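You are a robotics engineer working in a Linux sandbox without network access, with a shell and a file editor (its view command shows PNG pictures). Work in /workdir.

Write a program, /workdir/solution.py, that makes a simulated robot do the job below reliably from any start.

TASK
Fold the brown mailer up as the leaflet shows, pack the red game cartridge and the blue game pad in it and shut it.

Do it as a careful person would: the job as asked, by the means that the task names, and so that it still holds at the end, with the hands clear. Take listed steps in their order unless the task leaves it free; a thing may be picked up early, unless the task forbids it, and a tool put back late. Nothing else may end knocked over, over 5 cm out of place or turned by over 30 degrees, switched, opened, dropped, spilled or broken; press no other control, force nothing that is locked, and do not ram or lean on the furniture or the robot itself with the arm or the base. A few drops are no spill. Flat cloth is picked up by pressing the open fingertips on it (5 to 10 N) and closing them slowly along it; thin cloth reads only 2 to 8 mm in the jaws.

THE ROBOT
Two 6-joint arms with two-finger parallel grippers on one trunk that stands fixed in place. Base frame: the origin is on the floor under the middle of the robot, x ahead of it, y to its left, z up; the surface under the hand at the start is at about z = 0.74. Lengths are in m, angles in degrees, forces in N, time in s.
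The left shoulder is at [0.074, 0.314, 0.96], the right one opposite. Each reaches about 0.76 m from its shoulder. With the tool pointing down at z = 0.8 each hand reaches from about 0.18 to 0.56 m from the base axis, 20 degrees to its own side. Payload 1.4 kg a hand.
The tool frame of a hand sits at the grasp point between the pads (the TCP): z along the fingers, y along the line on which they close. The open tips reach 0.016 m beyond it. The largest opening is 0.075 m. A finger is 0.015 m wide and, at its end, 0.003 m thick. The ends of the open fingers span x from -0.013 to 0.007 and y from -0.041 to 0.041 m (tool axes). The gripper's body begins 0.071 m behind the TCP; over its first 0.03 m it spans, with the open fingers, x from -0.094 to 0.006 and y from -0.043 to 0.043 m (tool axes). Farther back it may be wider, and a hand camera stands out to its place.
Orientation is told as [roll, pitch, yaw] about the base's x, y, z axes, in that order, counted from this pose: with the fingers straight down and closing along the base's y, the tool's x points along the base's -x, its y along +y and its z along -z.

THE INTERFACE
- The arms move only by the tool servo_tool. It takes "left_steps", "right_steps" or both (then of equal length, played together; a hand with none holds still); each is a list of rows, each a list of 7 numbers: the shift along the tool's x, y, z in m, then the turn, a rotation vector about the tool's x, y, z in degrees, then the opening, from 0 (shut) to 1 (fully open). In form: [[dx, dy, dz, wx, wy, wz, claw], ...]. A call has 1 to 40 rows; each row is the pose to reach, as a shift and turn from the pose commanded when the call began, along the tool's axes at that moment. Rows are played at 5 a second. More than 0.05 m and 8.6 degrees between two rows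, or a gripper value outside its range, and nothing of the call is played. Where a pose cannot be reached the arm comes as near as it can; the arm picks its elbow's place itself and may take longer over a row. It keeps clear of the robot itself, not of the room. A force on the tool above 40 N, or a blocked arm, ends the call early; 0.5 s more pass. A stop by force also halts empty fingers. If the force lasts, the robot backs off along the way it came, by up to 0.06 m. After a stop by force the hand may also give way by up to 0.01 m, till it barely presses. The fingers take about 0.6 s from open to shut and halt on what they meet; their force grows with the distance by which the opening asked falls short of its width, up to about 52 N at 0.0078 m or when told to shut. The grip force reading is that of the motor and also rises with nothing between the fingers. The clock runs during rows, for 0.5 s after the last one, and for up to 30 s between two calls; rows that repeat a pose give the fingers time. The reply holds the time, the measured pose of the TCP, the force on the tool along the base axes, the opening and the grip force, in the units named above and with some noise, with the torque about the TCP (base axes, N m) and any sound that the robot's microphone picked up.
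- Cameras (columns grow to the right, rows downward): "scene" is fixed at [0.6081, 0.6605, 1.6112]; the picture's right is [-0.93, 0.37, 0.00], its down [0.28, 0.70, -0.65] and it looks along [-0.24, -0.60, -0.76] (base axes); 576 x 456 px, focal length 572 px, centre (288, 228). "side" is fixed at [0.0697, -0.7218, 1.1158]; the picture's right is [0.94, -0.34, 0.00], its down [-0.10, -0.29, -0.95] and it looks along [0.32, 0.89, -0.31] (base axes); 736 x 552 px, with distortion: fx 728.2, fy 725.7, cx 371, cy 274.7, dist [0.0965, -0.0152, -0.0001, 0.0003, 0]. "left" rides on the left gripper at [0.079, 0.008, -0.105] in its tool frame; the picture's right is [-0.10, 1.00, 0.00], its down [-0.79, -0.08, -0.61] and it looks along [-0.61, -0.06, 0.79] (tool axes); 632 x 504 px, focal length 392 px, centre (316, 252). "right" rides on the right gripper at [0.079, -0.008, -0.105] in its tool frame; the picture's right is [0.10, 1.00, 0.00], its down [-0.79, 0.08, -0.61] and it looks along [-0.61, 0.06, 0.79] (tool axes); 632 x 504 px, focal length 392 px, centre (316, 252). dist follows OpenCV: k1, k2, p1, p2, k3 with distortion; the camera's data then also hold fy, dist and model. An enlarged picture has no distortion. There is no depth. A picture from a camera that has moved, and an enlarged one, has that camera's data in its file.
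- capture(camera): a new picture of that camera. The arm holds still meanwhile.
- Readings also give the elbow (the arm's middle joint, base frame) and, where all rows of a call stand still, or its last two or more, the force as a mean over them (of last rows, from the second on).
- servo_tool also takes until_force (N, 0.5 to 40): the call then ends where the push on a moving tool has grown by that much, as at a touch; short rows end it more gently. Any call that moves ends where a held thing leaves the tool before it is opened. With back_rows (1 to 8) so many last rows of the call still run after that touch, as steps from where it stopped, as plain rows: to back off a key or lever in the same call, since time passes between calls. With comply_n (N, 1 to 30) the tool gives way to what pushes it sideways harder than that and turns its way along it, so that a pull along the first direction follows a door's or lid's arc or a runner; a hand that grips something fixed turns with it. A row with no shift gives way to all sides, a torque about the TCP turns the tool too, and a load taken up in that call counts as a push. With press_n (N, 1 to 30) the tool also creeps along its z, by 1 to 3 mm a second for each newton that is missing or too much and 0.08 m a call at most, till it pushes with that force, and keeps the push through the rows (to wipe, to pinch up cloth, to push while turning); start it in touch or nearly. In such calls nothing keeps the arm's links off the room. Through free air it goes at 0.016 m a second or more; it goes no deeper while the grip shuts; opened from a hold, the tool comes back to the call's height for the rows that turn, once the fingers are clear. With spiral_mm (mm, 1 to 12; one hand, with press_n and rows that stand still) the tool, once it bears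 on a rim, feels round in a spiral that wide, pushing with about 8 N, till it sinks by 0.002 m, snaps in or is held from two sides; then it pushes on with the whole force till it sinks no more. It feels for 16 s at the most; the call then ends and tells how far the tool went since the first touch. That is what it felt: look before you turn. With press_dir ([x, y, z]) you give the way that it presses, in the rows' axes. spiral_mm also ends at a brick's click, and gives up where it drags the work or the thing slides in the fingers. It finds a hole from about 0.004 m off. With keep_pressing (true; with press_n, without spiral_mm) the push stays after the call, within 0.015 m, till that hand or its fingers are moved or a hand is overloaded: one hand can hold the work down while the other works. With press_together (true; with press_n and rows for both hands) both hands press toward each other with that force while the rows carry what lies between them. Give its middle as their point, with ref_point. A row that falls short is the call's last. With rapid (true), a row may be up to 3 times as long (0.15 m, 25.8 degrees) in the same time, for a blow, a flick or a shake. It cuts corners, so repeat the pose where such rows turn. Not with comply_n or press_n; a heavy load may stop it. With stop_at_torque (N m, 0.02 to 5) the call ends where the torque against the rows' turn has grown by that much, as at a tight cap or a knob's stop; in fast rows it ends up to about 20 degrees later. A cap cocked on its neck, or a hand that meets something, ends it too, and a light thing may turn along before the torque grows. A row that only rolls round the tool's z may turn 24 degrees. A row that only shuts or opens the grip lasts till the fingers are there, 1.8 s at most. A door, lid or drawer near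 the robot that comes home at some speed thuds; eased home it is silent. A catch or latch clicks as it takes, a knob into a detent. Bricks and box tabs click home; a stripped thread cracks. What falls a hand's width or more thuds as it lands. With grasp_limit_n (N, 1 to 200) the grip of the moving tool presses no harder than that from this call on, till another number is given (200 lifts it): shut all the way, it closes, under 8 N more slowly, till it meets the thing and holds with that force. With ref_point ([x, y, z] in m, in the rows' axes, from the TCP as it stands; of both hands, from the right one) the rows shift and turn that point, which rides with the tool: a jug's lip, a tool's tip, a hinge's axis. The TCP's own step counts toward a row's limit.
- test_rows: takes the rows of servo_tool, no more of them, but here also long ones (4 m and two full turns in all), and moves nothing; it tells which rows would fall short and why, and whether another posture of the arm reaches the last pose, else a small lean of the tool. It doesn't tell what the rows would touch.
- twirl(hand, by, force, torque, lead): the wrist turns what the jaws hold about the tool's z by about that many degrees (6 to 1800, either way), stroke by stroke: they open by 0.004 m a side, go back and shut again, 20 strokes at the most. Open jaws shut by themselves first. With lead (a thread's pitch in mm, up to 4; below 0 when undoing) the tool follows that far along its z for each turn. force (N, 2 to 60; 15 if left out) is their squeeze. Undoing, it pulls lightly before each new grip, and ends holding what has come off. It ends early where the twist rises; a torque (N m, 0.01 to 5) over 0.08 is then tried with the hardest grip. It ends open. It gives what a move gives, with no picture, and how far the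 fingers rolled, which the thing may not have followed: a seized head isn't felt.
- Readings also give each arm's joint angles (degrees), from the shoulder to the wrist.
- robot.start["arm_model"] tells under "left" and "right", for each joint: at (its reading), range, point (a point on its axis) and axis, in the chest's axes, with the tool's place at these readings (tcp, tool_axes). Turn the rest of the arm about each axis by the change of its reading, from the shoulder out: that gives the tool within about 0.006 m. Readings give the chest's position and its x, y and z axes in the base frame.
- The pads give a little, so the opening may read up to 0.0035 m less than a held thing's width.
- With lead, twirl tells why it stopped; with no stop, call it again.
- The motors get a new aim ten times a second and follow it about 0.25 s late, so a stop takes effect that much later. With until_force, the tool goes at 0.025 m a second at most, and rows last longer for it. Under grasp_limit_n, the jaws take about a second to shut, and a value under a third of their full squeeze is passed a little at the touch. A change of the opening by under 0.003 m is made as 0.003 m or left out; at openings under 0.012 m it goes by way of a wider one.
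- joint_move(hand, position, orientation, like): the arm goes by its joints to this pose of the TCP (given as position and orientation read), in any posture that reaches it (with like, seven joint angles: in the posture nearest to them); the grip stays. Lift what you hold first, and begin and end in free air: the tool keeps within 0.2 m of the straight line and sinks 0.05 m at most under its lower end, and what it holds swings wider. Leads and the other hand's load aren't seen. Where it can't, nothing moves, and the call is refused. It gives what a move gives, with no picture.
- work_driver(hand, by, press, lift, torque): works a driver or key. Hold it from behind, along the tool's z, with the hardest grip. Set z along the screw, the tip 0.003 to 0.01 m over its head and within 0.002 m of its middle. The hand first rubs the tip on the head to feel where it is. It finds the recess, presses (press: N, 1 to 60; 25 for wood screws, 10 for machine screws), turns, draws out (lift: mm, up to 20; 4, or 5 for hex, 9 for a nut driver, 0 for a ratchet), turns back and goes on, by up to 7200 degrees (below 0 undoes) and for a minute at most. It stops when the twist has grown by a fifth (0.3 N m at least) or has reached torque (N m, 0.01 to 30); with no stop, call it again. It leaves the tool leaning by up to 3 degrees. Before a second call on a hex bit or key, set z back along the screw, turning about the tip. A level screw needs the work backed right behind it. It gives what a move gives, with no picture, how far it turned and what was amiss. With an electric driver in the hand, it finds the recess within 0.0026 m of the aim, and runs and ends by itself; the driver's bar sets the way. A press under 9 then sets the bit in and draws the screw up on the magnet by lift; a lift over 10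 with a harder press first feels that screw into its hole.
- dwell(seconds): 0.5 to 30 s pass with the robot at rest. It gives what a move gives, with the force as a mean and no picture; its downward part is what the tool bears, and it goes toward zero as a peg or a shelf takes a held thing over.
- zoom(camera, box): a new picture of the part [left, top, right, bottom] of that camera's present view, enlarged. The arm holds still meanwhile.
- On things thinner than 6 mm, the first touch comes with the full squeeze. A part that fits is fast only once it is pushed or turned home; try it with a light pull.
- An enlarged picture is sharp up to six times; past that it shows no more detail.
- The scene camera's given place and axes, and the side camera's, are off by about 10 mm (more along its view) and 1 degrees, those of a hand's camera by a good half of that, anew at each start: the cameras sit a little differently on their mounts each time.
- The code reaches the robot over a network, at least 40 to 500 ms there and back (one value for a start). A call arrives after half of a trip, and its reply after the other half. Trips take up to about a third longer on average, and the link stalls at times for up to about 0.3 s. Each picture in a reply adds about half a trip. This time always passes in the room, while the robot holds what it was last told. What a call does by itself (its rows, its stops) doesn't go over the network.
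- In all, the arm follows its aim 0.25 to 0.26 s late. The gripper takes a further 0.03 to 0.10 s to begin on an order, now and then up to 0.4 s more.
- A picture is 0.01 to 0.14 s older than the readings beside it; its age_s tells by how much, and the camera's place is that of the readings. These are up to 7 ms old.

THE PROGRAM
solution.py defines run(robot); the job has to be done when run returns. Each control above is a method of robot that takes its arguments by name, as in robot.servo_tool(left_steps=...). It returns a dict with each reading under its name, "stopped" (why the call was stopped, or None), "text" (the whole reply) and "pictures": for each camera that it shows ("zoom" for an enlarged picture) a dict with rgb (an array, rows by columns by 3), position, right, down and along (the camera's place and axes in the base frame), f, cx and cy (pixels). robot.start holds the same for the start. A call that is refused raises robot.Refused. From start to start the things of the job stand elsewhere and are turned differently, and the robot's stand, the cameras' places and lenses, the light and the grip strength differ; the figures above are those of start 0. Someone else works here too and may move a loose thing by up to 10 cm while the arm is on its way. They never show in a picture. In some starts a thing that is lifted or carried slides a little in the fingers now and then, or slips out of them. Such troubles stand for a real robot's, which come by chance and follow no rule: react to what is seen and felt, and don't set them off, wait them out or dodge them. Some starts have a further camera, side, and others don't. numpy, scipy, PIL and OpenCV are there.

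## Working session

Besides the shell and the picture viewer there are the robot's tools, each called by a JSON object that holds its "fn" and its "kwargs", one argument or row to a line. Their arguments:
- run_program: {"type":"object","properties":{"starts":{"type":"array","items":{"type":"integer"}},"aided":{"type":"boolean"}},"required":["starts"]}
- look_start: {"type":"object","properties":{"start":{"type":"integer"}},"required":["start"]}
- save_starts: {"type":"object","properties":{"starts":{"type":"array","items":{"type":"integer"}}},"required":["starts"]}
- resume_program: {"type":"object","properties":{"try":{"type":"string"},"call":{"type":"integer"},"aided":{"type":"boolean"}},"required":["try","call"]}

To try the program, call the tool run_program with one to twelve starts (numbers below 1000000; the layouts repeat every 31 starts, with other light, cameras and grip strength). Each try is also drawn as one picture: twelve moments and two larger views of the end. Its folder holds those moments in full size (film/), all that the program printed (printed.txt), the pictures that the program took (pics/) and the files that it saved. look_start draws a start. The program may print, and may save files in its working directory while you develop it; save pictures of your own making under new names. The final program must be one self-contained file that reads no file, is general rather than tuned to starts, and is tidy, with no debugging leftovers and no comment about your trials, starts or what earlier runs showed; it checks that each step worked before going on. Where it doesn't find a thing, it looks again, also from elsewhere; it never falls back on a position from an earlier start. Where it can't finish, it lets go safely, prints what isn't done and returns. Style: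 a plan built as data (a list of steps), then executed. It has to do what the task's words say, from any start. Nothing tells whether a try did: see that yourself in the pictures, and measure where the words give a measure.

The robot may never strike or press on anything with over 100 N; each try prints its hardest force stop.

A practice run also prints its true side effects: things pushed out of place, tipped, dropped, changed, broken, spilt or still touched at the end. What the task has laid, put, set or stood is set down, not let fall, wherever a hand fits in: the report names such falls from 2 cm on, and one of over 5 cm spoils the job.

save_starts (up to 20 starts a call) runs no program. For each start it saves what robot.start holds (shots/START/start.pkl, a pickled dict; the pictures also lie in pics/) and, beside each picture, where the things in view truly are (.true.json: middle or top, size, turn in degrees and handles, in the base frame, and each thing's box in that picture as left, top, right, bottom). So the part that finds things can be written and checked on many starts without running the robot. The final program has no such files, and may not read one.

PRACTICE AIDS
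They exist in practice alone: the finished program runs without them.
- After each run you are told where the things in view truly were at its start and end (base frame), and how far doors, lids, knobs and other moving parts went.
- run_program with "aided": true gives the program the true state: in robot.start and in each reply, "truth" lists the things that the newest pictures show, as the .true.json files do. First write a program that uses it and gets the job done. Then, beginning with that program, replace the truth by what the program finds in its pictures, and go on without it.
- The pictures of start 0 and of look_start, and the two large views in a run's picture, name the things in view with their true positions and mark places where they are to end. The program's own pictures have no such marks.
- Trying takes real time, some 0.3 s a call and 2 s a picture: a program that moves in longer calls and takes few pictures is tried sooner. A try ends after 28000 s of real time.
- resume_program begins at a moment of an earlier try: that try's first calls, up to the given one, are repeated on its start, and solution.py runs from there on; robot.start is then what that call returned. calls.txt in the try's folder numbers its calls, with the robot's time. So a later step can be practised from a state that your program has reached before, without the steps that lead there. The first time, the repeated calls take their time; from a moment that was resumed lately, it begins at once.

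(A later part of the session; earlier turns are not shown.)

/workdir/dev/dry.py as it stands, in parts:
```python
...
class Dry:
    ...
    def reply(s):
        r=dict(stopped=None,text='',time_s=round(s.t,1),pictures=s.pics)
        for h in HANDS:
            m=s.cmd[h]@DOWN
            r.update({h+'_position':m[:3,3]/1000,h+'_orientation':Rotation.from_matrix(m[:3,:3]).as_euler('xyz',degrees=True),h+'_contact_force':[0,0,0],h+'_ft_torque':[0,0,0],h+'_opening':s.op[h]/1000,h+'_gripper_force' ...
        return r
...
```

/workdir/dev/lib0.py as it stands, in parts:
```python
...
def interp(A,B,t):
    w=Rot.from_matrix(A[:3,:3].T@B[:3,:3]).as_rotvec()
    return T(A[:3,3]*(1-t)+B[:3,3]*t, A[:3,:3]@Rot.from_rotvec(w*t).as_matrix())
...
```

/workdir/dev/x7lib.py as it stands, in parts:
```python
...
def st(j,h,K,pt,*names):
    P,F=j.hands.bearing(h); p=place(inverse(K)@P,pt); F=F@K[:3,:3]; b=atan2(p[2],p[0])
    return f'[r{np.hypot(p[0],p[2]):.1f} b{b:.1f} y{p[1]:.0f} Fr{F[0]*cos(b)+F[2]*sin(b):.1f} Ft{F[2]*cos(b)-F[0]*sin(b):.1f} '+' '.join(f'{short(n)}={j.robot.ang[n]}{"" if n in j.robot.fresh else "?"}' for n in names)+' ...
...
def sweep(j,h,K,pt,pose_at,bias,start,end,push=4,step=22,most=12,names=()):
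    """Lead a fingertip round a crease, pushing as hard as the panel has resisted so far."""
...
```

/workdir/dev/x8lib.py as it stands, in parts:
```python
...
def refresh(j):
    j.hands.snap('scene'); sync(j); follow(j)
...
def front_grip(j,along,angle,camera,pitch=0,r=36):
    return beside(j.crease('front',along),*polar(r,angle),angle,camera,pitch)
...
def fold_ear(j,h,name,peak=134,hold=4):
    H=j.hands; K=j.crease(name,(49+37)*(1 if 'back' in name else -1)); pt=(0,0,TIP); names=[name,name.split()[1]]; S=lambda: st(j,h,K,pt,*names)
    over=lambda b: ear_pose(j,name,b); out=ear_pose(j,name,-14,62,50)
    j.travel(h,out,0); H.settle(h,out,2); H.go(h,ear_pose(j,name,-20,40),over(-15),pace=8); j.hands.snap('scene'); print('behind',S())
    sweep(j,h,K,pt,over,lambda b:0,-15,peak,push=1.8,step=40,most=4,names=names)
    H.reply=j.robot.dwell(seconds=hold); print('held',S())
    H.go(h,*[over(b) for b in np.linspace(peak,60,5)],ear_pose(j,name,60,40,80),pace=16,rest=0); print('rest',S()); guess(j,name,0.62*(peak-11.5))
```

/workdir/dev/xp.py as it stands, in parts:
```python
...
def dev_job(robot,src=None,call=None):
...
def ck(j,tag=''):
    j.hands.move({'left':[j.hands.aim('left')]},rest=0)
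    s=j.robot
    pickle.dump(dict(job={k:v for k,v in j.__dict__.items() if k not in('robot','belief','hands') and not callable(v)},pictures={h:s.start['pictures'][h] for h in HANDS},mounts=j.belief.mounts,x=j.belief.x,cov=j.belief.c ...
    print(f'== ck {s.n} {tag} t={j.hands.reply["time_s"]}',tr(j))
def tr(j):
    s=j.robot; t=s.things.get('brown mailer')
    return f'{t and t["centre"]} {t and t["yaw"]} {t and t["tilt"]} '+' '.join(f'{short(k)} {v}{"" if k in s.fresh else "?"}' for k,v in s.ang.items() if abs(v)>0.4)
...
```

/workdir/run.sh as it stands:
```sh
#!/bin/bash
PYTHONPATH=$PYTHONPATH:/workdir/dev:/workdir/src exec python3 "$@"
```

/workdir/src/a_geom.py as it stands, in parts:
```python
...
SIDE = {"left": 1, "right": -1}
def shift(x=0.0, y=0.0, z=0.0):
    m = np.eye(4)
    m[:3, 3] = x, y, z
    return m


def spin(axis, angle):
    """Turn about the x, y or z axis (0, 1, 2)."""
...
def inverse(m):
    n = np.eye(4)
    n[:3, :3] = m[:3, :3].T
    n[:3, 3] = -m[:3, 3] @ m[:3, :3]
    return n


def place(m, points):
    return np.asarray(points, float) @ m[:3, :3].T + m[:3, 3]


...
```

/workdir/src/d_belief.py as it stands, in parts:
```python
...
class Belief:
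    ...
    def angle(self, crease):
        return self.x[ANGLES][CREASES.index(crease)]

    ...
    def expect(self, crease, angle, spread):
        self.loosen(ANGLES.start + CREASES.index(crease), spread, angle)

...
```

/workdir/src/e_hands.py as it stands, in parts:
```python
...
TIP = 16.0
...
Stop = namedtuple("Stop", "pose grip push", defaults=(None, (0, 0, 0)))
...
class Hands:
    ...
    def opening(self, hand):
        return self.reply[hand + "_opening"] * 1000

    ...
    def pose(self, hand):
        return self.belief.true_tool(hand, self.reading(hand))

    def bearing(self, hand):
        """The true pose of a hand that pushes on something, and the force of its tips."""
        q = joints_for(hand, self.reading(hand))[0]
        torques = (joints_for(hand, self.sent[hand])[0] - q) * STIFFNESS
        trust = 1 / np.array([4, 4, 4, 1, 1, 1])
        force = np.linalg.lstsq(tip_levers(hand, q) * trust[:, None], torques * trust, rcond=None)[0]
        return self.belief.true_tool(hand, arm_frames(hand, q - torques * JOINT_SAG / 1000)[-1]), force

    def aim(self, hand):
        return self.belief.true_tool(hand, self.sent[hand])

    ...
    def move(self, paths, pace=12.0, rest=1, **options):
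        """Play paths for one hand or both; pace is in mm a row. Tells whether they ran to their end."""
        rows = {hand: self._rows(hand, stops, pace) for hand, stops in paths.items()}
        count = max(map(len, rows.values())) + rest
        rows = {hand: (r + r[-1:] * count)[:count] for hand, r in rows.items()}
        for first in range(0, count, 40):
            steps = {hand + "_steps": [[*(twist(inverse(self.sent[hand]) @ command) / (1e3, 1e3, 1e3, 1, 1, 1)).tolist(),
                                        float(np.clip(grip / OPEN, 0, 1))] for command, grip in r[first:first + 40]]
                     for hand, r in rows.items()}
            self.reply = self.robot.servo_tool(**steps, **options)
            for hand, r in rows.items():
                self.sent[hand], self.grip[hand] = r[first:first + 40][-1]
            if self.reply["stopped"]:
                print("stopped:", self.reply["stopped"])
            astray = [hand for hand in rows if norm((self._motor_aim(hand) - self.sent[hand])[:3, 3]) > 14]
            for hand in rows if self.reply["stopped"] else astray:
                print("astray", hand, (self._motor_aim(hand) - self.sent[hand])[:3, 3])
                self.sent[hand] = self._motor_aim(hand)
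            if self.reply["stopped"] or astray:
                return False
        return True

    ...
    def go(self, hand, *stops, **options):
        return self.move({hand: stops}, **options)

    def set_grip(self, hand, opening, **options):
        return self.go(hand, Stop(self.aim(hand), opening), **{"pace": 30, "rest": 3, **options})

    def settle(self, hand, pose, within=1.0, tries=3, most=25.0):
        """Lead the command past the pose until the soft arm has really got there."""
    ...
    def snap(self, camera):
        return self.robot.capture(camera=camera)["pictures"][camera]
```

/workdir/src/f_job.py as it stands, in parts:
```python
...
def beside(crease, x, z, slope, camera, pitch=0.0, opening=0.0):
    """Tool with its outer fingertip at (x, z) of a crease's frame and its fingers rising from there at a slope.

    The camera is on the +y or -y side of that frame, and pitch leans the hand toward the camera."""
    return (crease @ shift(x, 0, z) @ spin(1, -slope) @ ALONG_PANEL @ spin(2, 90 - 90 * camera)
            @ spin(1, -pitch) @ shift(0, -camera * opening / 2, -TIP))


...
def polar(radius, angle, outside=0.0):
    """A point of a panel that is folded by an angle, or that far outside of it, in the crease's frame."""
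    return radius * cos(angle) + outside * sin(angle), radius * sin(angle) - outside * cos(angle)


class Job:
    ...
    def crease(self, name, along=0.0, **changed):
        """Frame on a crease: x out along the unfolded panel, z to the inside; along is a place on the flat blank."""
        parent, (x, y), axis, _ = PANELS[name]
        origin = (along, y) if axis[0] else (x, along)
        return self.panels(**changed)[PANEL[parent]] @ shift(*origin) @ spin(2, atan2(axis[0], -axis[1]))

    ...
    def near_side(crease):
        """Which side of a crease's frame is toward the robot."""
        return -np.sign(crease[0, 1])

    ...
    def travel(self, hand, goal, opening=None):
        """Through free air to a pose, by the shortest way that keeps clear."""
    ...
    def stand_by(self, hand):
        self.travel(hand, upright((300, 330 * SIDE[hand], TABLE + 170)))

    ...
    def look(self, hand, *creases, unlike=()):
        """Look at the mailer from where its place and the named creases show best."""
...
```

```bash
cd /workdir && sed -i 's/\[:3, 3\]) > 14\]/[:3, 3]) > 35]/' src/e_hands.py
cat >> dev/x8lib.py <<'EOF'
def hold_front(j,h,angle=89,force=8):
    H=j.hands; a=j.belief.angle('front'); s=-SIDE[h]; G=lambda a: front_grip(j,42*s,a,s,25)
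    j.travel(h,G(a)@shift(z=-40),24); H.settle(h,G(a)@shift(z=-40)); H.go(h,G(a),pace=8); H.set_grip(h,0)
    j.rest=a; j.G=G; H.go(h,Stop(G(angle),None,(0,0,-force)),pace=8); j.belief.expect('front',angle,1); j.holding=h,G(angle),force
    print('front held',tr(j))
def roll_side(j,h,side):
    H=j.hands; g,gp,gf=j.holding; K=j.crease(side+' outer wall',-20); c=j.near_side(K); W=lambda x,z: K[:3,:3]@(x,0,z); pt=(0,0,TIP)
    names=[side+' '+n for n in('outer wall','wall top','inner wall','front ear','back ear')]+['front','back']; S=lambda: st(j,h,K,pt,*names)
    far=K@shift(-166.6,0,-1.4); tilt=lambda a: far@spin(1,-a)@inverse(far)@gp
    over=lambda b: beside(K,*polar(98,b,3),np.interp(b,(20,92),(35,70)),c,np.interp(b,(20,92),(0,22)))
    j.travel(h,beside(K,150,30,35,c),0); H.settle(h,beside(K,150,30,35,c),2)
    H.go(g,*[Stop(tilt(a),None,(0,0,-2)) for a in (0,5,10)],pace=6); j.hands.snap('scene'); print('tilted',S(),tr(j))
    H.go(h,beside(K,130,11,35,c),over(6),pace=8); print('under',S())
    H.move({g:[Stop(tilt(a),None,(0,0,-f)) for a,f in ((10,2),(5,2),(0,3),(0,gf))],h:[Stop(over(b),None,(0,0,1)) for b in (12,18,24,30)]},pace=6,rest=0); print('lifted',S())
    sweep(j,h,K,pt,over,lambda b:0,30,92,push=1.1,step=32,most=2,names=names); j.hands.snap('scene')
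    def curl(a):
        x,z=np.array((0,58))+polar(6.7,90+a/2)+polar(34,90+a,3)
        w=np.interp(a,(10,60),(0,1))*(np.interp(a,(110,150),(12,1.4))-x)
        f=np.array(polar(0,90+a,-2.6))*(np.interp(a,(110,150),(1,0)),1)
        return Stop(beside(K,x,z,np.interp(a,(0,50),(70,90)),c,22,-w),max(w,0),W(*f))
    for seg in ((10,20,30,40),(50,60,70,80),(90,100,110,120),(130,140,150),(160,170,180)):
        H.go(h,*map(curl,seg),pace=6,rest=0); pt=(0,-c*H.opening(h)/2,TIP); p=place(inverse(K)@H.bearing(h)[0],pt)
        print(seg[-1],'tip',p,'want',place(inverse(K)@curl(seg[-1]).pose,pt),'op',round(H.opening(h),1),S(),'holder',(inverse(K)@H.pose(g)-inverse(K)@gp)[:3,3])
    ck(j,'before squeeze')
    H.set_grip(h,0); print('squeezed',H.opening(h),S(),H.reply['text'][-300:])
    H.set_grip(h,30); print('open',S())
    H.go(h,shift(z=70)@H.aim(h)); print('up',S())
EOF
cat > dev/x8.py <<'EOF'
from x8lib import *
def run(robot):
    j=dev_job(robot,'033_start3',131)
    j.stand_by('right'); hold_front(j,'left')
    fold_ear(j,'right','right front ear'); ck(j,'ear')
    roll_side(j,'right','right')
    g,gp,_=j.holding; j.hands.go(g,gp); j.hands.set_grip(g,40); j.hands.go(g,gp@shift(z=-50)); j.stand_by(g); refresh(j)
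    j.look('right','right outer wall','back'); ck(j,'rolled')
EOF
sed -i "s/    j.rest=a; j.G=G; /    j.rest=a; /" dev/x8lib.py
./run.sh dev/dry.py x8 033_start3 131 2>&1 | grep -v '^    ' | tail -4 | cut -c1-150 && dev/mk.py xp.py x7lib.py x8lib.py x8.py
```

```text
open [r25.9 b112.2 y0 Fr-0.0 Ft0.0 Routwal=0.0? Rwaltop=0.3? Rinnwal=0.1? Rfroear=1.2? Rbacear=80.4? fro=74.8? bac=43.3?]
up [r94.5 b96.0 y0 Fr-0.0 Ft0.0 Routwal=0.0? Rwaltop=0.3? Rinnwal=0.1? Rfroear=1.2? Rbacear=80.4? fro=74.8? bac=43.3?]
  see#169 right q 0.9 pose [389.3  26.8 -90.4] d [0. 0. 0.] fro 89>89.0~1.0(74.8?) Rfroear 76>76.0~8.0(1.2?)
== ck 170 rolled t=80.6 [0.388, 0.024, 0.742] -91.0 0 fro 74.8? bac 43.3? Lbacear 0.5? Rbacear 80.4? fla 31.6? Rfroear 1.2?
1086 lines
```

{"fn": "resume_program", "kwargs": {
  "try": "033_start3",
  "call": 131,
  "aided": true
}}

```text
start 3: the program ran to its end; ended at 453 s after 52 calls; force stops 0; side effects: none; picture: runs/034_start3/film.png
truly, at the start (base frame, m): brown mailer middle [0.354, 0.161, 0.741], turned 25.0 degrees; red game cartridge middle [0.491, 0.365, 0.748], turned 108.0 degrees; brown mailer inside top [0.352, 0.164, 0.743], turned 25.0 degrees; blue game pad middle [0.388, -0.234, 0.748], turned -28.0 degrees; brown mailer left front ear middle [0.294, 0.049, 0.741], turned to -0.0 degrees (shut 90.0, open 0.0); brown mailer left inner wall middle [0.194, 0.086, 0.741], turned to -0.0 degrees (shut 90.0, open 0.0); brown mailer left wall top middle [0.223, 0.1, 0.741], turned to -0.0 degrees (shut 90.0, open 0.0); brown mailer left outer wall middle [0.252, 0.113, 0.741], turned to -0.0 degrees (shut 90.0, open 0.0); brown mailer front wall middle [0.387, 0.09, 0.741], turned to 0.0 degrees (shut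 90.0, open 0.0); brown mailer back wall middle [0.321, 0.231, 0.741], turned to -0.0 degrees (shut 90.0, open 0.0); brown mailer lid middle [0.289, 0.301, 0.741], turned to -0.0 degrees (shut 90.0, open 0.0); brown mailer left lid wing middle [0.205, 0.262, 0.741], turned to 0.0 degrees (shut 90.0, open 0.0); brown mailer left back ear middle [0.23, 0.187, 0.741], turned to 0.0 degrees (shut 90.0, open 0.0); brown mailer right lid wing middle [0.374, 0.34, 0.741], turned to 0.0 degrees (shut 90.0, open 0.0); brown mailer right back ear middle [0.414, 0.273, 0.741], turned to 0.0 degrees (shut 90.0, open 0.0); brown mailer tuck flap middle [0.259, 0.367, 0.741], turned to -0.0 degrees (shut 90.0, open 0.0)
truly, at the end (base frame, m): brown mailer middle [0.389, 0.025, 0.741], turned -91.0 degrees; red game cartridge middle [0.491, 0.365, 0.748], turned 108.0 degrees; brown mailer inside top [0.393, 0.025, 0.743], turned -91.0 degrees; blue game pad middle [0.387, -0.201, 0.748], turned -29.0 degrees; brown mailer right inner wall middle [0.388, -0.07, 0.809], turned to 43.1 degrees (shut 90.0, open 0.0); brown mailer right front ear middle [0.352, -0.059, 0.773], turned to 76.3 degrees (shut 90.0, open 0.0); brown mailer right wall top middle [0.388, -0.094, 0.79], turned to 52.0 degrees (shut 90.0, open 0.0); brown mailer right outer wall middle [0.388, -0.077, 0.764], turned to 50.6 degrees (shut 90.0, open 0.0); brown mailer right back ear middle [0.445, -0.059, 0.775], turned to 80.5 degrees (shut 90.0, open 0.0); brown mailer front wall middle [0.332, 0.026, 0.769], turned to 74.9 degrees (shut 90.0, open 0.0); brown mailer back wall middle [0.46, 0.024, 0.76], turned to 40.2 degrees (shut 90.0, open 0.0); brown mailer right lid wing middle [0.517, -0.069, 0.81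], turned to 0.1 degrees (shut 90.0, open 0.0); brown mailer lid middle [0.518, 0.024, 0.81], turned to 0.3 degrees (shut 90.0, open 0.0); brown mailer left front ear middle [0.334, 0.127, 0.768], turned to 0.1 degrees (shut 90.0, open 0.0); brown mailer tuck flap middle [0.562, 0.023, 0.864], turned to 31.4 degrees (shut 90.0, open 0.0); brown mailer left back ear middle [0.46, 0.126, 0.759], turned to 0.4 degrees (shut 90.0, open 0.0)
truly, parts that move: brown mailer left front ear turns from 90 (shut) to 0 (open) degrees: -0 at the start, -0 to 0.1 on the way, 0.1 at the end; brown mailer left inner wall turns from 90 (shut) to 0 (open) degrees: -0 at the start, -0.5 to 0.2 on the way, 0.2 at the end; brown mailer left wall top turns from 90 (shut) to 0 (open) degrees: -0 at the start, -0 to 4.4 on the way, 1.3 at the end; brown mailer left outer wall turns from 90 (shut) to 0 (open) degrees: -0 at the start, -0.1 to 3.3 on the way, 0.8 at the end; brown mailer front wall turns from 90 (shut) to 0 (open) degrees: 0 at the start, 0 to 106.4 on the way, 74.9 at the end; brown mailer back wall turns from 90 (shut) to 0 (open) degrees: -0 at the start, -0 to 96.7 on the way, 40.2 at the end; brown mailer lid turns from 90 (shut) to 0 (open) degrees: -0 at the start, -0 to 12.2 on the way, 0.3 at the end; brown mailer left lid wing turns from 90 (shut) to 0 (open) degrees: 0 at the start, 0 to 0.5 on the way, 0.4 at the end
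al=10.8 Rfroear=76.5 Rbacear=80.3 fro=89.3 bac=43.8]
    62 [r96.9 b57.5 y-9 Fr-1.5 Ft1.9 Routwal=49.2 Rwaltop=16.5 Rinnwal=7.6 Rfroear=84.7 Rbacear=80.3 fro=88.7 bac=43.8]
    89 [r96.2 b89.1 y-8 Fr-0.1 Ft1.5 Routwal=82.9 Rwaltop=14.1 Rinnwal=5.7 Rfroear=88.7 Rbacear=83.9 fro=89.0 bac=43.8]
    92 [r95.9 b90.4 y-8 Fr-0.5 Ft1.6 Routwal=84.6 Rwaltop=13.4 Rinnwal=5.3 Rfroear=88.9 Rbacear=85.2 fro=89.0 bac=43.8]
40 tip [-28.3  -7.2  92.2] want [-21.7   0.   92.3] op 20.0 [r96.5 b107.0 y-7 Fr-1.5 Ft1.4 Routwal=90.4 Rwaltop=31.9 Rinnwal=13.4 Rfroear=90.0 Rbacear=91.6 fro=89.1 bac=43.8] holder [-3.3 -3.1 -2. ]
80 tip [-41.   -6.1  69.1] want [-37.7   0.   72. ] op 50.2 [r80.4 b120.7 y-6 Fr-1.6 Ft0.7 Routwal=87.7 Rwaltop=72.1 Rinnwal=12.5 Rfroear=89.2 Rbacear=91.4 fro=89.2 bac=42.5] holder [-3.3 -3.1 -2. ]
120 tip [-34.9  -5.2  52.2] want [-36.8   0.   46.9] op 46.3 [r62.8 b123.8 y-5 Fr-5.4 Ft3.2 Routwal=83.5 Rwaltop=86.8 Rinnwal=27.1 Rfroear=88.8 Rbacear=84.1 fro=89.2 bac=40.4] holder [-3.3 -3.  -2. ]
150 tip [-25.7  -5.9  35.9] want [-26.   -0.   31.8] op 27.3 [r44.1 b125.6 y-6 Fr-3.6 Ft3.1 Routwal=89.0 Rwaltop=98.8 Rinnwal=45.5 Rfroear=89.3 Rbacear=88.6 fro=89.3 bac=39.5] holder [-3.3 -3.  -2. ]
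180 tip [-15.9  -5.2  34.9] want [-12.2   0.   24. ] op 16.1 [r38.3 b114.4 y-5 Fr-6.2 Ft3.3 Routwal=90.4 Rwaltop=86.3 Rinnwal=77.0 Rfroear=89.8 Rbacear=89.9 fro=89.3 bac=39.4] holder [-3.4 -2.9 -2.1]
== ck 172 before squeeze t=429.2 [0.388, 0.025, 0.741] -91.0 0 Lwaltop 1.3 Loutwal 0.9 fro 89.3 bac 39.4 Rbacear 89.9 fla 31.6? Routwal 90.4 Rwaltop 86.2 Rinnwal 77.2 Rfroear 89.8
squeezed 15.6 [r38.6 b115.0 y-6 Fr-6.3 Ft3.3 Routwal=90.4 Rwaltop=84.8 Rinnwal=79.0 Rfroear=90.0 Rbacear=90.0 fro=89.3 bac=39.4] per_force: 54.1
right_joint angles: [40.7, 31.4, 0.0, 109.8, 23.8, 101.7, 37.4]
right_elbow: [0.1799, -0.197, 1.1848]
right joints allow a turn about the tool's z of: [80.0, -10.0]
chest position: [-0.0002, 0.0001, 0.9603]
chest axes: [[1.0, 0.0, 0.0002], [0.0, 1.0, 0.0001], [-0.0002, -0.0001, 1.0]]
open [r29.2 b121.1 y-6 Fr-1.4 Ft0.4 Routwal=88.8 Rwaltop=90.7 Rinnwal=69.2 Rfroear=89.3 Rbacear=88.4 fro=89.3 bac=39.4]
up [r87.0 b95.7 y-10 Fr1.8 Ft-0.1 Routwal=51.2 Rwaltop=52.0 Rinnwal=43.1 Rfroear=85.5 Rbacear=80.5 fro=89.3 bac=40.0]
  see#182 right q 0.76 pose [390.1  28.1 -90.4] d [-0.2  0.3 -0.1] 
== ck 183 rolled t=453.0 [0.389, 0.025, 0.741] -91.0 0 Lwaltop 1.3? Loutwal 0.8? fro 74.9 bac 40.2 Rbacear 80.5 fla 31.4 Routwal 50.6 Rwaltop 52.0 Rinnwal 43.1 Rfroear 76.3
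```

```bash
cd /workdir; ls; ls src dev; wc -l src/* dev/*.py
```

```text
__pycache__
dev
pics
run.sh
runs
shots
solution.py
src
start0
dev:
build.sh
c1.py
c2.py
c3.py
c4.py
c5.py
c6.py
dbg.py
dry.py
e1.py
e2.py
e3.py
e4.py
e5.py
e6.py
e7.py
e8.py
kin.py
lib0.py
mk.py
model.py
mont.py
off.py
ov.py
rect.py
vis.py
x0.py
x1.py
x2.py
x3.py
x4.py
x5.py
x6.py
x7.py
x7lib.py
x8.py
x8lib.py
x9.py
xp.py

src:
a_geom.py
b_model.py
c_see.py
d_belief.py
e_hands.py
f_job.py
   125 src/a_geom.py
    89 src/b_model.py
    69 src/c_see.py
   201 src/d_belief.py
   187 src/e_hands.py
   185 src/f_job.py
    15 dev/c1.py
    19 dev/c2.py
    35 dev/c3.py
    19 dev/c4.py
    32 dev/c5.py
    44 dev/c6.py
    21 dev/dbg.py
    32 dev/dry.py
    14 dev/e1.py
    18 dev/e2.py
     8 dev/e3.py
    17 dev/e4.py
    22 dev/e5.py
    26 dev/e6.py
    23 dev/e7.py
    21 dev/e8.py
    38 dev/kin.py
    70 dev/lib0.py
     6 dev/mk.py
    52 dev/model.py
    13 dev/mont.py
     7 dev/off.py
    16 dev/ov.py
    29 dev/rect.py
    55 dev/vis.py
     6 dev/x0.py
    22 dev/x1.py
    23 dev/x2.py
     5 dev/x3.py
    18 dev/x4.py
    34 dev/x5.py
    15 dev/x6.py
    10 dev/x7.py
    75 dev/x7lib.py
     8 dev/x8.py
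    72 dev/x8lib.py
    27 dev/x9.py
    71 dev/xp.py
  1894 total
```

```bash
cd /workdir; cat src/a_geom.py src/b_model.py src/c_see.py
```

```text
from collections import namedtuple

import cv2
import numpy as np
from scipy.sparse.csgraph import dijkstra
from scipy.spatial.transform import Rotation

# ---------------------------------------------------------------- geometry (mm, degrees)

TABLE = 740.0
HANDS = ("left", "right")
OTHER = {"left": "right", "right": "left"}
SIDE = {"left": 1, "right": -1}


def shift(x=0.0, y=0.0, z=0.0):
    m = np.eye(4)
    m[:3, 3] = x, y, z
    return m


def spin(axis, angle):
    """Turn about the x, y or z axis (0, 1, 2)."""
    m = np.eye(4)
    i, j = (axis + 1) % 3, (axis + 2) % 3
    m[i, i] = m[j, j] = cos(angle)
    m[j, i] = sin(angle)
    m[i, j] = -m[j, i]
    return m


def sin(angle):
    return np.sin(np.radians(angle))


def cos(angle):
    return np.cos(np.radians(angle))


def atan2(y, x):
    return np.degrees(np.arctan2(y, x))


def wrap(angle):
    return (angle + 180) % 360 - 180


def motion(v):
    """Pose from a shift and a rotation vector."""
    m = shift(*v[:3])
    m[:3, :3] = cv2.Rodrigues(np.radians(np.asarray(v[3:6], float)))[0]
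    return m


def twist(m):
    """Shift and rotation vector of a pose."""
    return np.r_[m[:3, 3], Rotation.from_matrix(m[:3, :3]).as_rotvec(degrees=True)]


def inverse(m):
    n = np.eye(4)
    n[:3, :3] = m[:3, :3].T
    n[:3, 3] = -m[:3, 3] @ m[:3, :3]
    return n


def place(m, points):
    return np.asarray(points, float) @ m[:3, :3].T + m[:3, 3]


def between(a, b, part):
    return a @ motion(twist(inverse(a) @ b) * part)


def unit(v):
    return v / (np.linalg.norm(v, axis=-1, keepdims=True) + 1e-12)


def norm(v):
    return np.linalg.norm(v, axis=-1)


# ---------------------------------------------------------------- the arms

LINKS = [((0, 0, 0), 2), ((20, 0, 0), 1), ((0, 0, 264), 1), ((245, 0, 60), 1), ((74, 0, 0), 2), ((0, 0, 0), 0)]
FLANGE = shift(166.3, 0, -44.1) @ spin(1, 90)
JOINT_LOW = np.array([-148, -88, -88, -88, -88, -118])
JOINT_HIGH = np.array([148, 118, 85, 88, 88, 118])
DOWN = spin(1, 180)


def arm_base(hand):
    return shift(60, 300 * SIDE[hand], 960)


def arm_frames(hand, q):
    """Frames of the six joints and of the tool."""
    frames = [arm_base(hand)]
    for (offset, axis), angle in zip(LINKS, q):
        frames.append(frames[-1] @ shift(*offset) @ spin(axis, angle))
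    return frames[1:] + [frames[-1] @ FLANGE]


def joints_for(hand, tool):
    """Joint angles for a tool pose, and the room left to the nearest limit (below 0: out of reach)."""
    wrist = inverse(arm_base(hand)) @ tool @ inverse(FLANGE)
    x, y, z = wrist[:3, 3]
    q1 = atan2(y, x)
    rest = spin(2, -q1) @ wrist
    q5 = atan2(rest[1, 0], np.hypot(rest[0, 0], rest[2, 0]))
    pitch = wrap(atan2(-rest[2, 0], rest[0, 0]) - 90) + 90
    roll = spin(2, -q5) @ spin(1, -pitch) @ rest
    r, h = np.hypot(x, y) - 20 - 74 * cos(pitch), z + 74 * sin(pitch)
    upper, fore, span = 264.0, np.hypot(245, 60), np.hypot(r, h)
    lift, bend = np.degrees(np.arccos(np.clip([(upper ** 2 + span ** 2 - fore ** 2) / (2 * upper * span),
                                               (span ** 2 - upper ** 2 - fore ** 2) / (2 * upper * fore)], -1, 1)))
    q2, q3 = atan2(r, h) - lift, bend - atan2(245, 60)
    q = np.array([q1, q2, q3, pitch - q2 - q3, q5, atan2(roll[2, 1], roll[1, 1])])
    return q, min((q - JOINT_LOW).min(), (JOINT_HIGH - q).min(), upper + fore - span)


def read_pose(reply, hand):
    m = shift(*np.multiply(reply[hand + "_position"], 1000))
    m[:3, :3] = Rotation.from_euler("xyz", reply[hand + "_orientation"], degrees=True).as_matrix()
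    return m @ DOWN
from a_geom import *

# ---------------------------------------------------------------- the mailer
# Mailer frame: origin under the middle of the base, x to the right, y toward the lid, z up.
# A panel is (parent, point on its crease, axis about which it folds in, outline on the flat blank).

CARD = 2.8


def _arc(x, y, radius, start, end):
    return [(x + radius * cos(a), y + radius * sin(a)) for a in np.linspace(start, end, 6)]


def _panels():
    panels = {
        "base": (None, (0, 0), (0, 0), [(-83.3, -49), (83.3, -49), (83.3, 49), (-83.3, 49)]),
        "front": ("base", (0, -49), (-1, 0),
                  [(80, -49), (-80, -49), (-80, -107), *_arc(0, -107, 11, 180, 0), (80, -107)]),
        "back": ("base", (0, 49), (1, 0), [(-80, 49), (80, 49), (80, 107), (-80, 107)]),
        "lid": ("back", (0, 107), (1, 0), [(-72, 107), (72, 107), (72, 201.4), (-72, 201.4)]),
        "flap": ("lid", (0, 201.4), (1, 0),
                 [(-67.5, 201.4), (67.5, 201.4), *_arc(45.5, 231, 22, 0, 90), *_arc(-45.5, 231, 22, 90, 180)])}
    ear = [(80, 52), (121, 52), (124.5, 56), (124.5, 88.5), (100, 103.5), (80, 105)]
    right_half = {
        "back ear": ("back", 80, ear),
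        "front ear": ("front", 80, [(x, -y) for x, y in ear[::-1]]),
        "outer wall": ("base", 83.3, [(83.3, -50), (141.3, -50), (141.3, 50), (83.3, 50)]),
        "wall top": ("outer wall", 141.3, [(141.3, -46), (148, -46), (148, 46), (141.3, 46)]),
        "inner wall": ("wall top", 148, [(148, -46), (202.5, -43), (202.5, -9), (204.6, -9),
                                         (204.6, 9), (202.5, 9), (202.5, 43), (148, 46)]),
        "wing": ("lid", 72, [(72, 109.6), (79.2, 110.4), (90.4, 115.4), (100.5, 123.5), (111.6, 135.6),
                             (120.5, 149.8), (120.5, 177.3), (72, 194.5)])}
    for sign, side in ((1, "right "), (-1, "left ")):
        for name, (parent, crease, outline) in right_half.items():
            panels[side + name] = (parent if parent in panels else side + parent, (sign * crease, 0), (0, -sign),
                                   [(sign * x, y) for x, y in outline[::sign]])
    return panels


PANELS = _panels()
PANEL = {name: i for i, name in enumerate(PANELS)}
CREASES = list(PANELS)[1:]
SLOTS = [[(s * 74.5, -10.5), (s * 74.5, 10.5), (s * 79, 10.5), (s * 79, -10.5)][::s] for s in (1, -1)]


def panel_frames(angles):
    """For each panel, the pose that takes its place on the flat blank (mid-plane) into the mailer frame."""
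    frames = [shift(z=CARD / 2)]
    for (parent, (x, y), axis, _), angle in zip(list(PANELS.values())[1:], angles):
        fold = spin(abs(axis[1]), angle * sum(axis))
        fold[:3, 3] = (x, y, 0) - fold[:3, :3] @ (x, y, 0)
        frames.append(frames[PANEL[parent]] @ fold)
    return np.array(frames)


def _panel_map():
    image = np.full((800, 880), -1, np.int8)
    for name, (*_, outline) in PANELS.items():
        cv2.fillPoly(image, [np.round((np.array(outline) + (220, 120)) * 32).astype(np.int32)], PANEL[name], shift=4)
    return image


PANEL_MAP = _panel_map()


def panel_at(points):
    """Number of the panel at points of the flat blank, or -1."""
    u = np.clip((points[..., 0] + 220.25) * 2, 0, 879).astype(int)
    v = np.clip((points[..., 1] + 120.25) * 2, 0, 799).astype(int)
    return PANEL_MAP[v, u]


def _rims(spacing=4.0):
    """Points along the panels' edges on both faces: panel, point, outward direction and neighbouring panel."""
    rows = []
    for panel, outline in [(PANEL[name], p[3]) for name, p in PANELS.items()] + [(0, slot) for slot in SLOTS]:
        corners = np.array(outline, float)
        for a, b in zip(corners, np.roll(corners, -1, 0)):
            count = int(round(norm(b - a) / spacing))
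            out = unit(b - a)[::-1] * (1, -1)
            for part in (np.arange(count) + 0.5) / max(count, 1):
                point = a + (b - a) * part
                beyond = -1 if outline in SLOTS else panel_at(point + 0.9 * out)
                rows += [(panel, *point, face * CARD / 2, *out, 0, beyond) for face in (1, -1)]
    rows = np.array(rows)
    return rows[:, 0].astype(int), rows[:, 1:4], rows[:, 4:7], rows[:, 7].astype(int)


RIM_PANEL, RIM_POINT, RIM_OUT, RIM_BEYOND = _rims()
from b_model import *

# ---------------------------------------------------------------- seeing


def camera_pose(picture):
    """The camera's pose as the robot tells it."""
    u, _, v = np.linalg.svd(np.array([picture["right"], picture["down"], picture["along"]]).T)
    m = shift(*np.multiply(picture["position"], 1000))
    m[:3, :3] = u @ v
    return m


def pixels(picture, points):
    """Pixel places of points that are given in the camera's frame."""
    depth = np.maximum(points[..., 2:], 1.0)
    return points[..., :2] / depth * picture["f"] + (picture["cx"] - 0.5, picture["cy"] - 0.5)


def sample(image, where):
    return cv2.remap(image, where.astype(np.float32), None, cv2.INTER_LINEAR, borderMode=cv2.BORDER_REPLICATE)


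def ball_mask(picture, camera, balls, margin):
    """The part of a picture that is covered by balls."""
    mask = np.zeros(picture["rgb"].shape[:2], np.uint8)
    points = place(inverse(camera), balls[:, :3])
    for point, radius in zip(points, balls[:, 3]):
        if point[2] > 30 and norm(point[:2]) < 1.3 * point[2] + radius:
            cv2.circle(mask, pixels(picture, point).astype(int).tolist(), int((radius + margin) * picture["f"] / point[2]), 1, -1)
    return mask > 0


# Outline of one finger as its camera sees it, from the middle of its pad: ends, points, way out.
FINGER_EDGES = [((6, 2.85, 14), (6, 7.08, -10), 12, (0, 1, 0)), ((6.1, 8.99, -16), (6.1, 19.01, -40), 12, (0, 1, 0)),
                ((-8, -0.17, 12), (-20.43, 0, -2), 8, (0, -1, 0)), ((-20.43, 0, -2), (-45.61, 1.75, -30), 12, (0, -1, 0)),
                ((6, 0.6, 15.9), (6, 1.8, 15.9), 3, (0, 0, 1))]
CAMERA_MOUNT = {hand: np.array([[-0.0977 * s, -0.7872, -0.6091, 79.4], [0.9952, -0.0772 * s, -0.0598 * s, 7.8 * s],
                                [0, -0.6118, 0.7909, -104.8], [0, 0, 0, 1]]) for hand, s in SIDE.items()}


def fit_mount(picture, hand, opening):
    """Where the hand's camera really sits on the tool, from the outline of the open fingers."""
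    rows = [(np.add(a, (0, opening / 2, 0)) + np.subtract(b, a) * (k + 0.5) / n, unit(np.subtract(b, a)), out)
            for a, b, n, out in FINGER_EDGES for k in range(n)]
    points, along, out = (np.vstack([v, v * (1, -1, 1)]) for v in map(np.array, zip(*rows)))
    bright = cv2.GaussianBlur(np.log(picture["rgb"].max(2) + 25.0).astype(np.float32), (0, 0), 0.8)

    def seen(error, extra=0.0):
        return pixels(picture, place(inverse(CAMERA_MOUNT[hand] @ motion(error)), points + extra))

    error = np.zeros(6)
    normal = unit(seen(error, along) - seen(error))[:, ::-1] * (1, -1)
    normal *= np.sign((normal * (seen(error, out) - seen(error))).sum(1))[:, None]
    slopes = np.array([seen(step) - seen(error) for step in np.eye(6)])
    grid = np.mgrid[-12:12.1:1, -12:12.1:1, -16:16.1:2].reshape(3, -1).T
    tried = seen(error) + np.einsum("gk,knc->gnc", grid, slopes[:3])
    score = np.clip(sample(bright, tried + 2.5 * normal) - sample(bright, tried - 2.5 * normal), -0.3, 0.3).sum(1)
    error[:3] = grid[score.argmax()]
    prior = np.diag(1 / np.array([8, 8, 10, 0.3, 0.3, 0.3]) ** 2)
    for reach in (7, 5, 3, 2, 2):
        offsets = np.arange(-reach, reach + 0.01, 0.25)
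        spots = seen(error)[:, None] + offsets[:, None] * normal[:, None]
        rise = sample(bright, spots + 0.5 * normal[:, None]) - sample(bright, spots - 0.5 * normal[:, None])
        miss = offsets[rise.argmax(1)]
        weight = (rise.max(1) > 0.04) / (1 + (3 * miss / reach) ** 2) ** 2
        jac = np.array([((seen(error + step) - seen(error)) * normal).sum(1) for step in np.eye(6)]).T
        error = error + np.linalg.solve(jac.T * weight @ jac + prior, jac.T * weight @ miss - prior @ error)
    return CAMERA_MOUNT[hand] @ motion(error), np.mean((abs(miss) <= 0.75) & (weight > 0))
```

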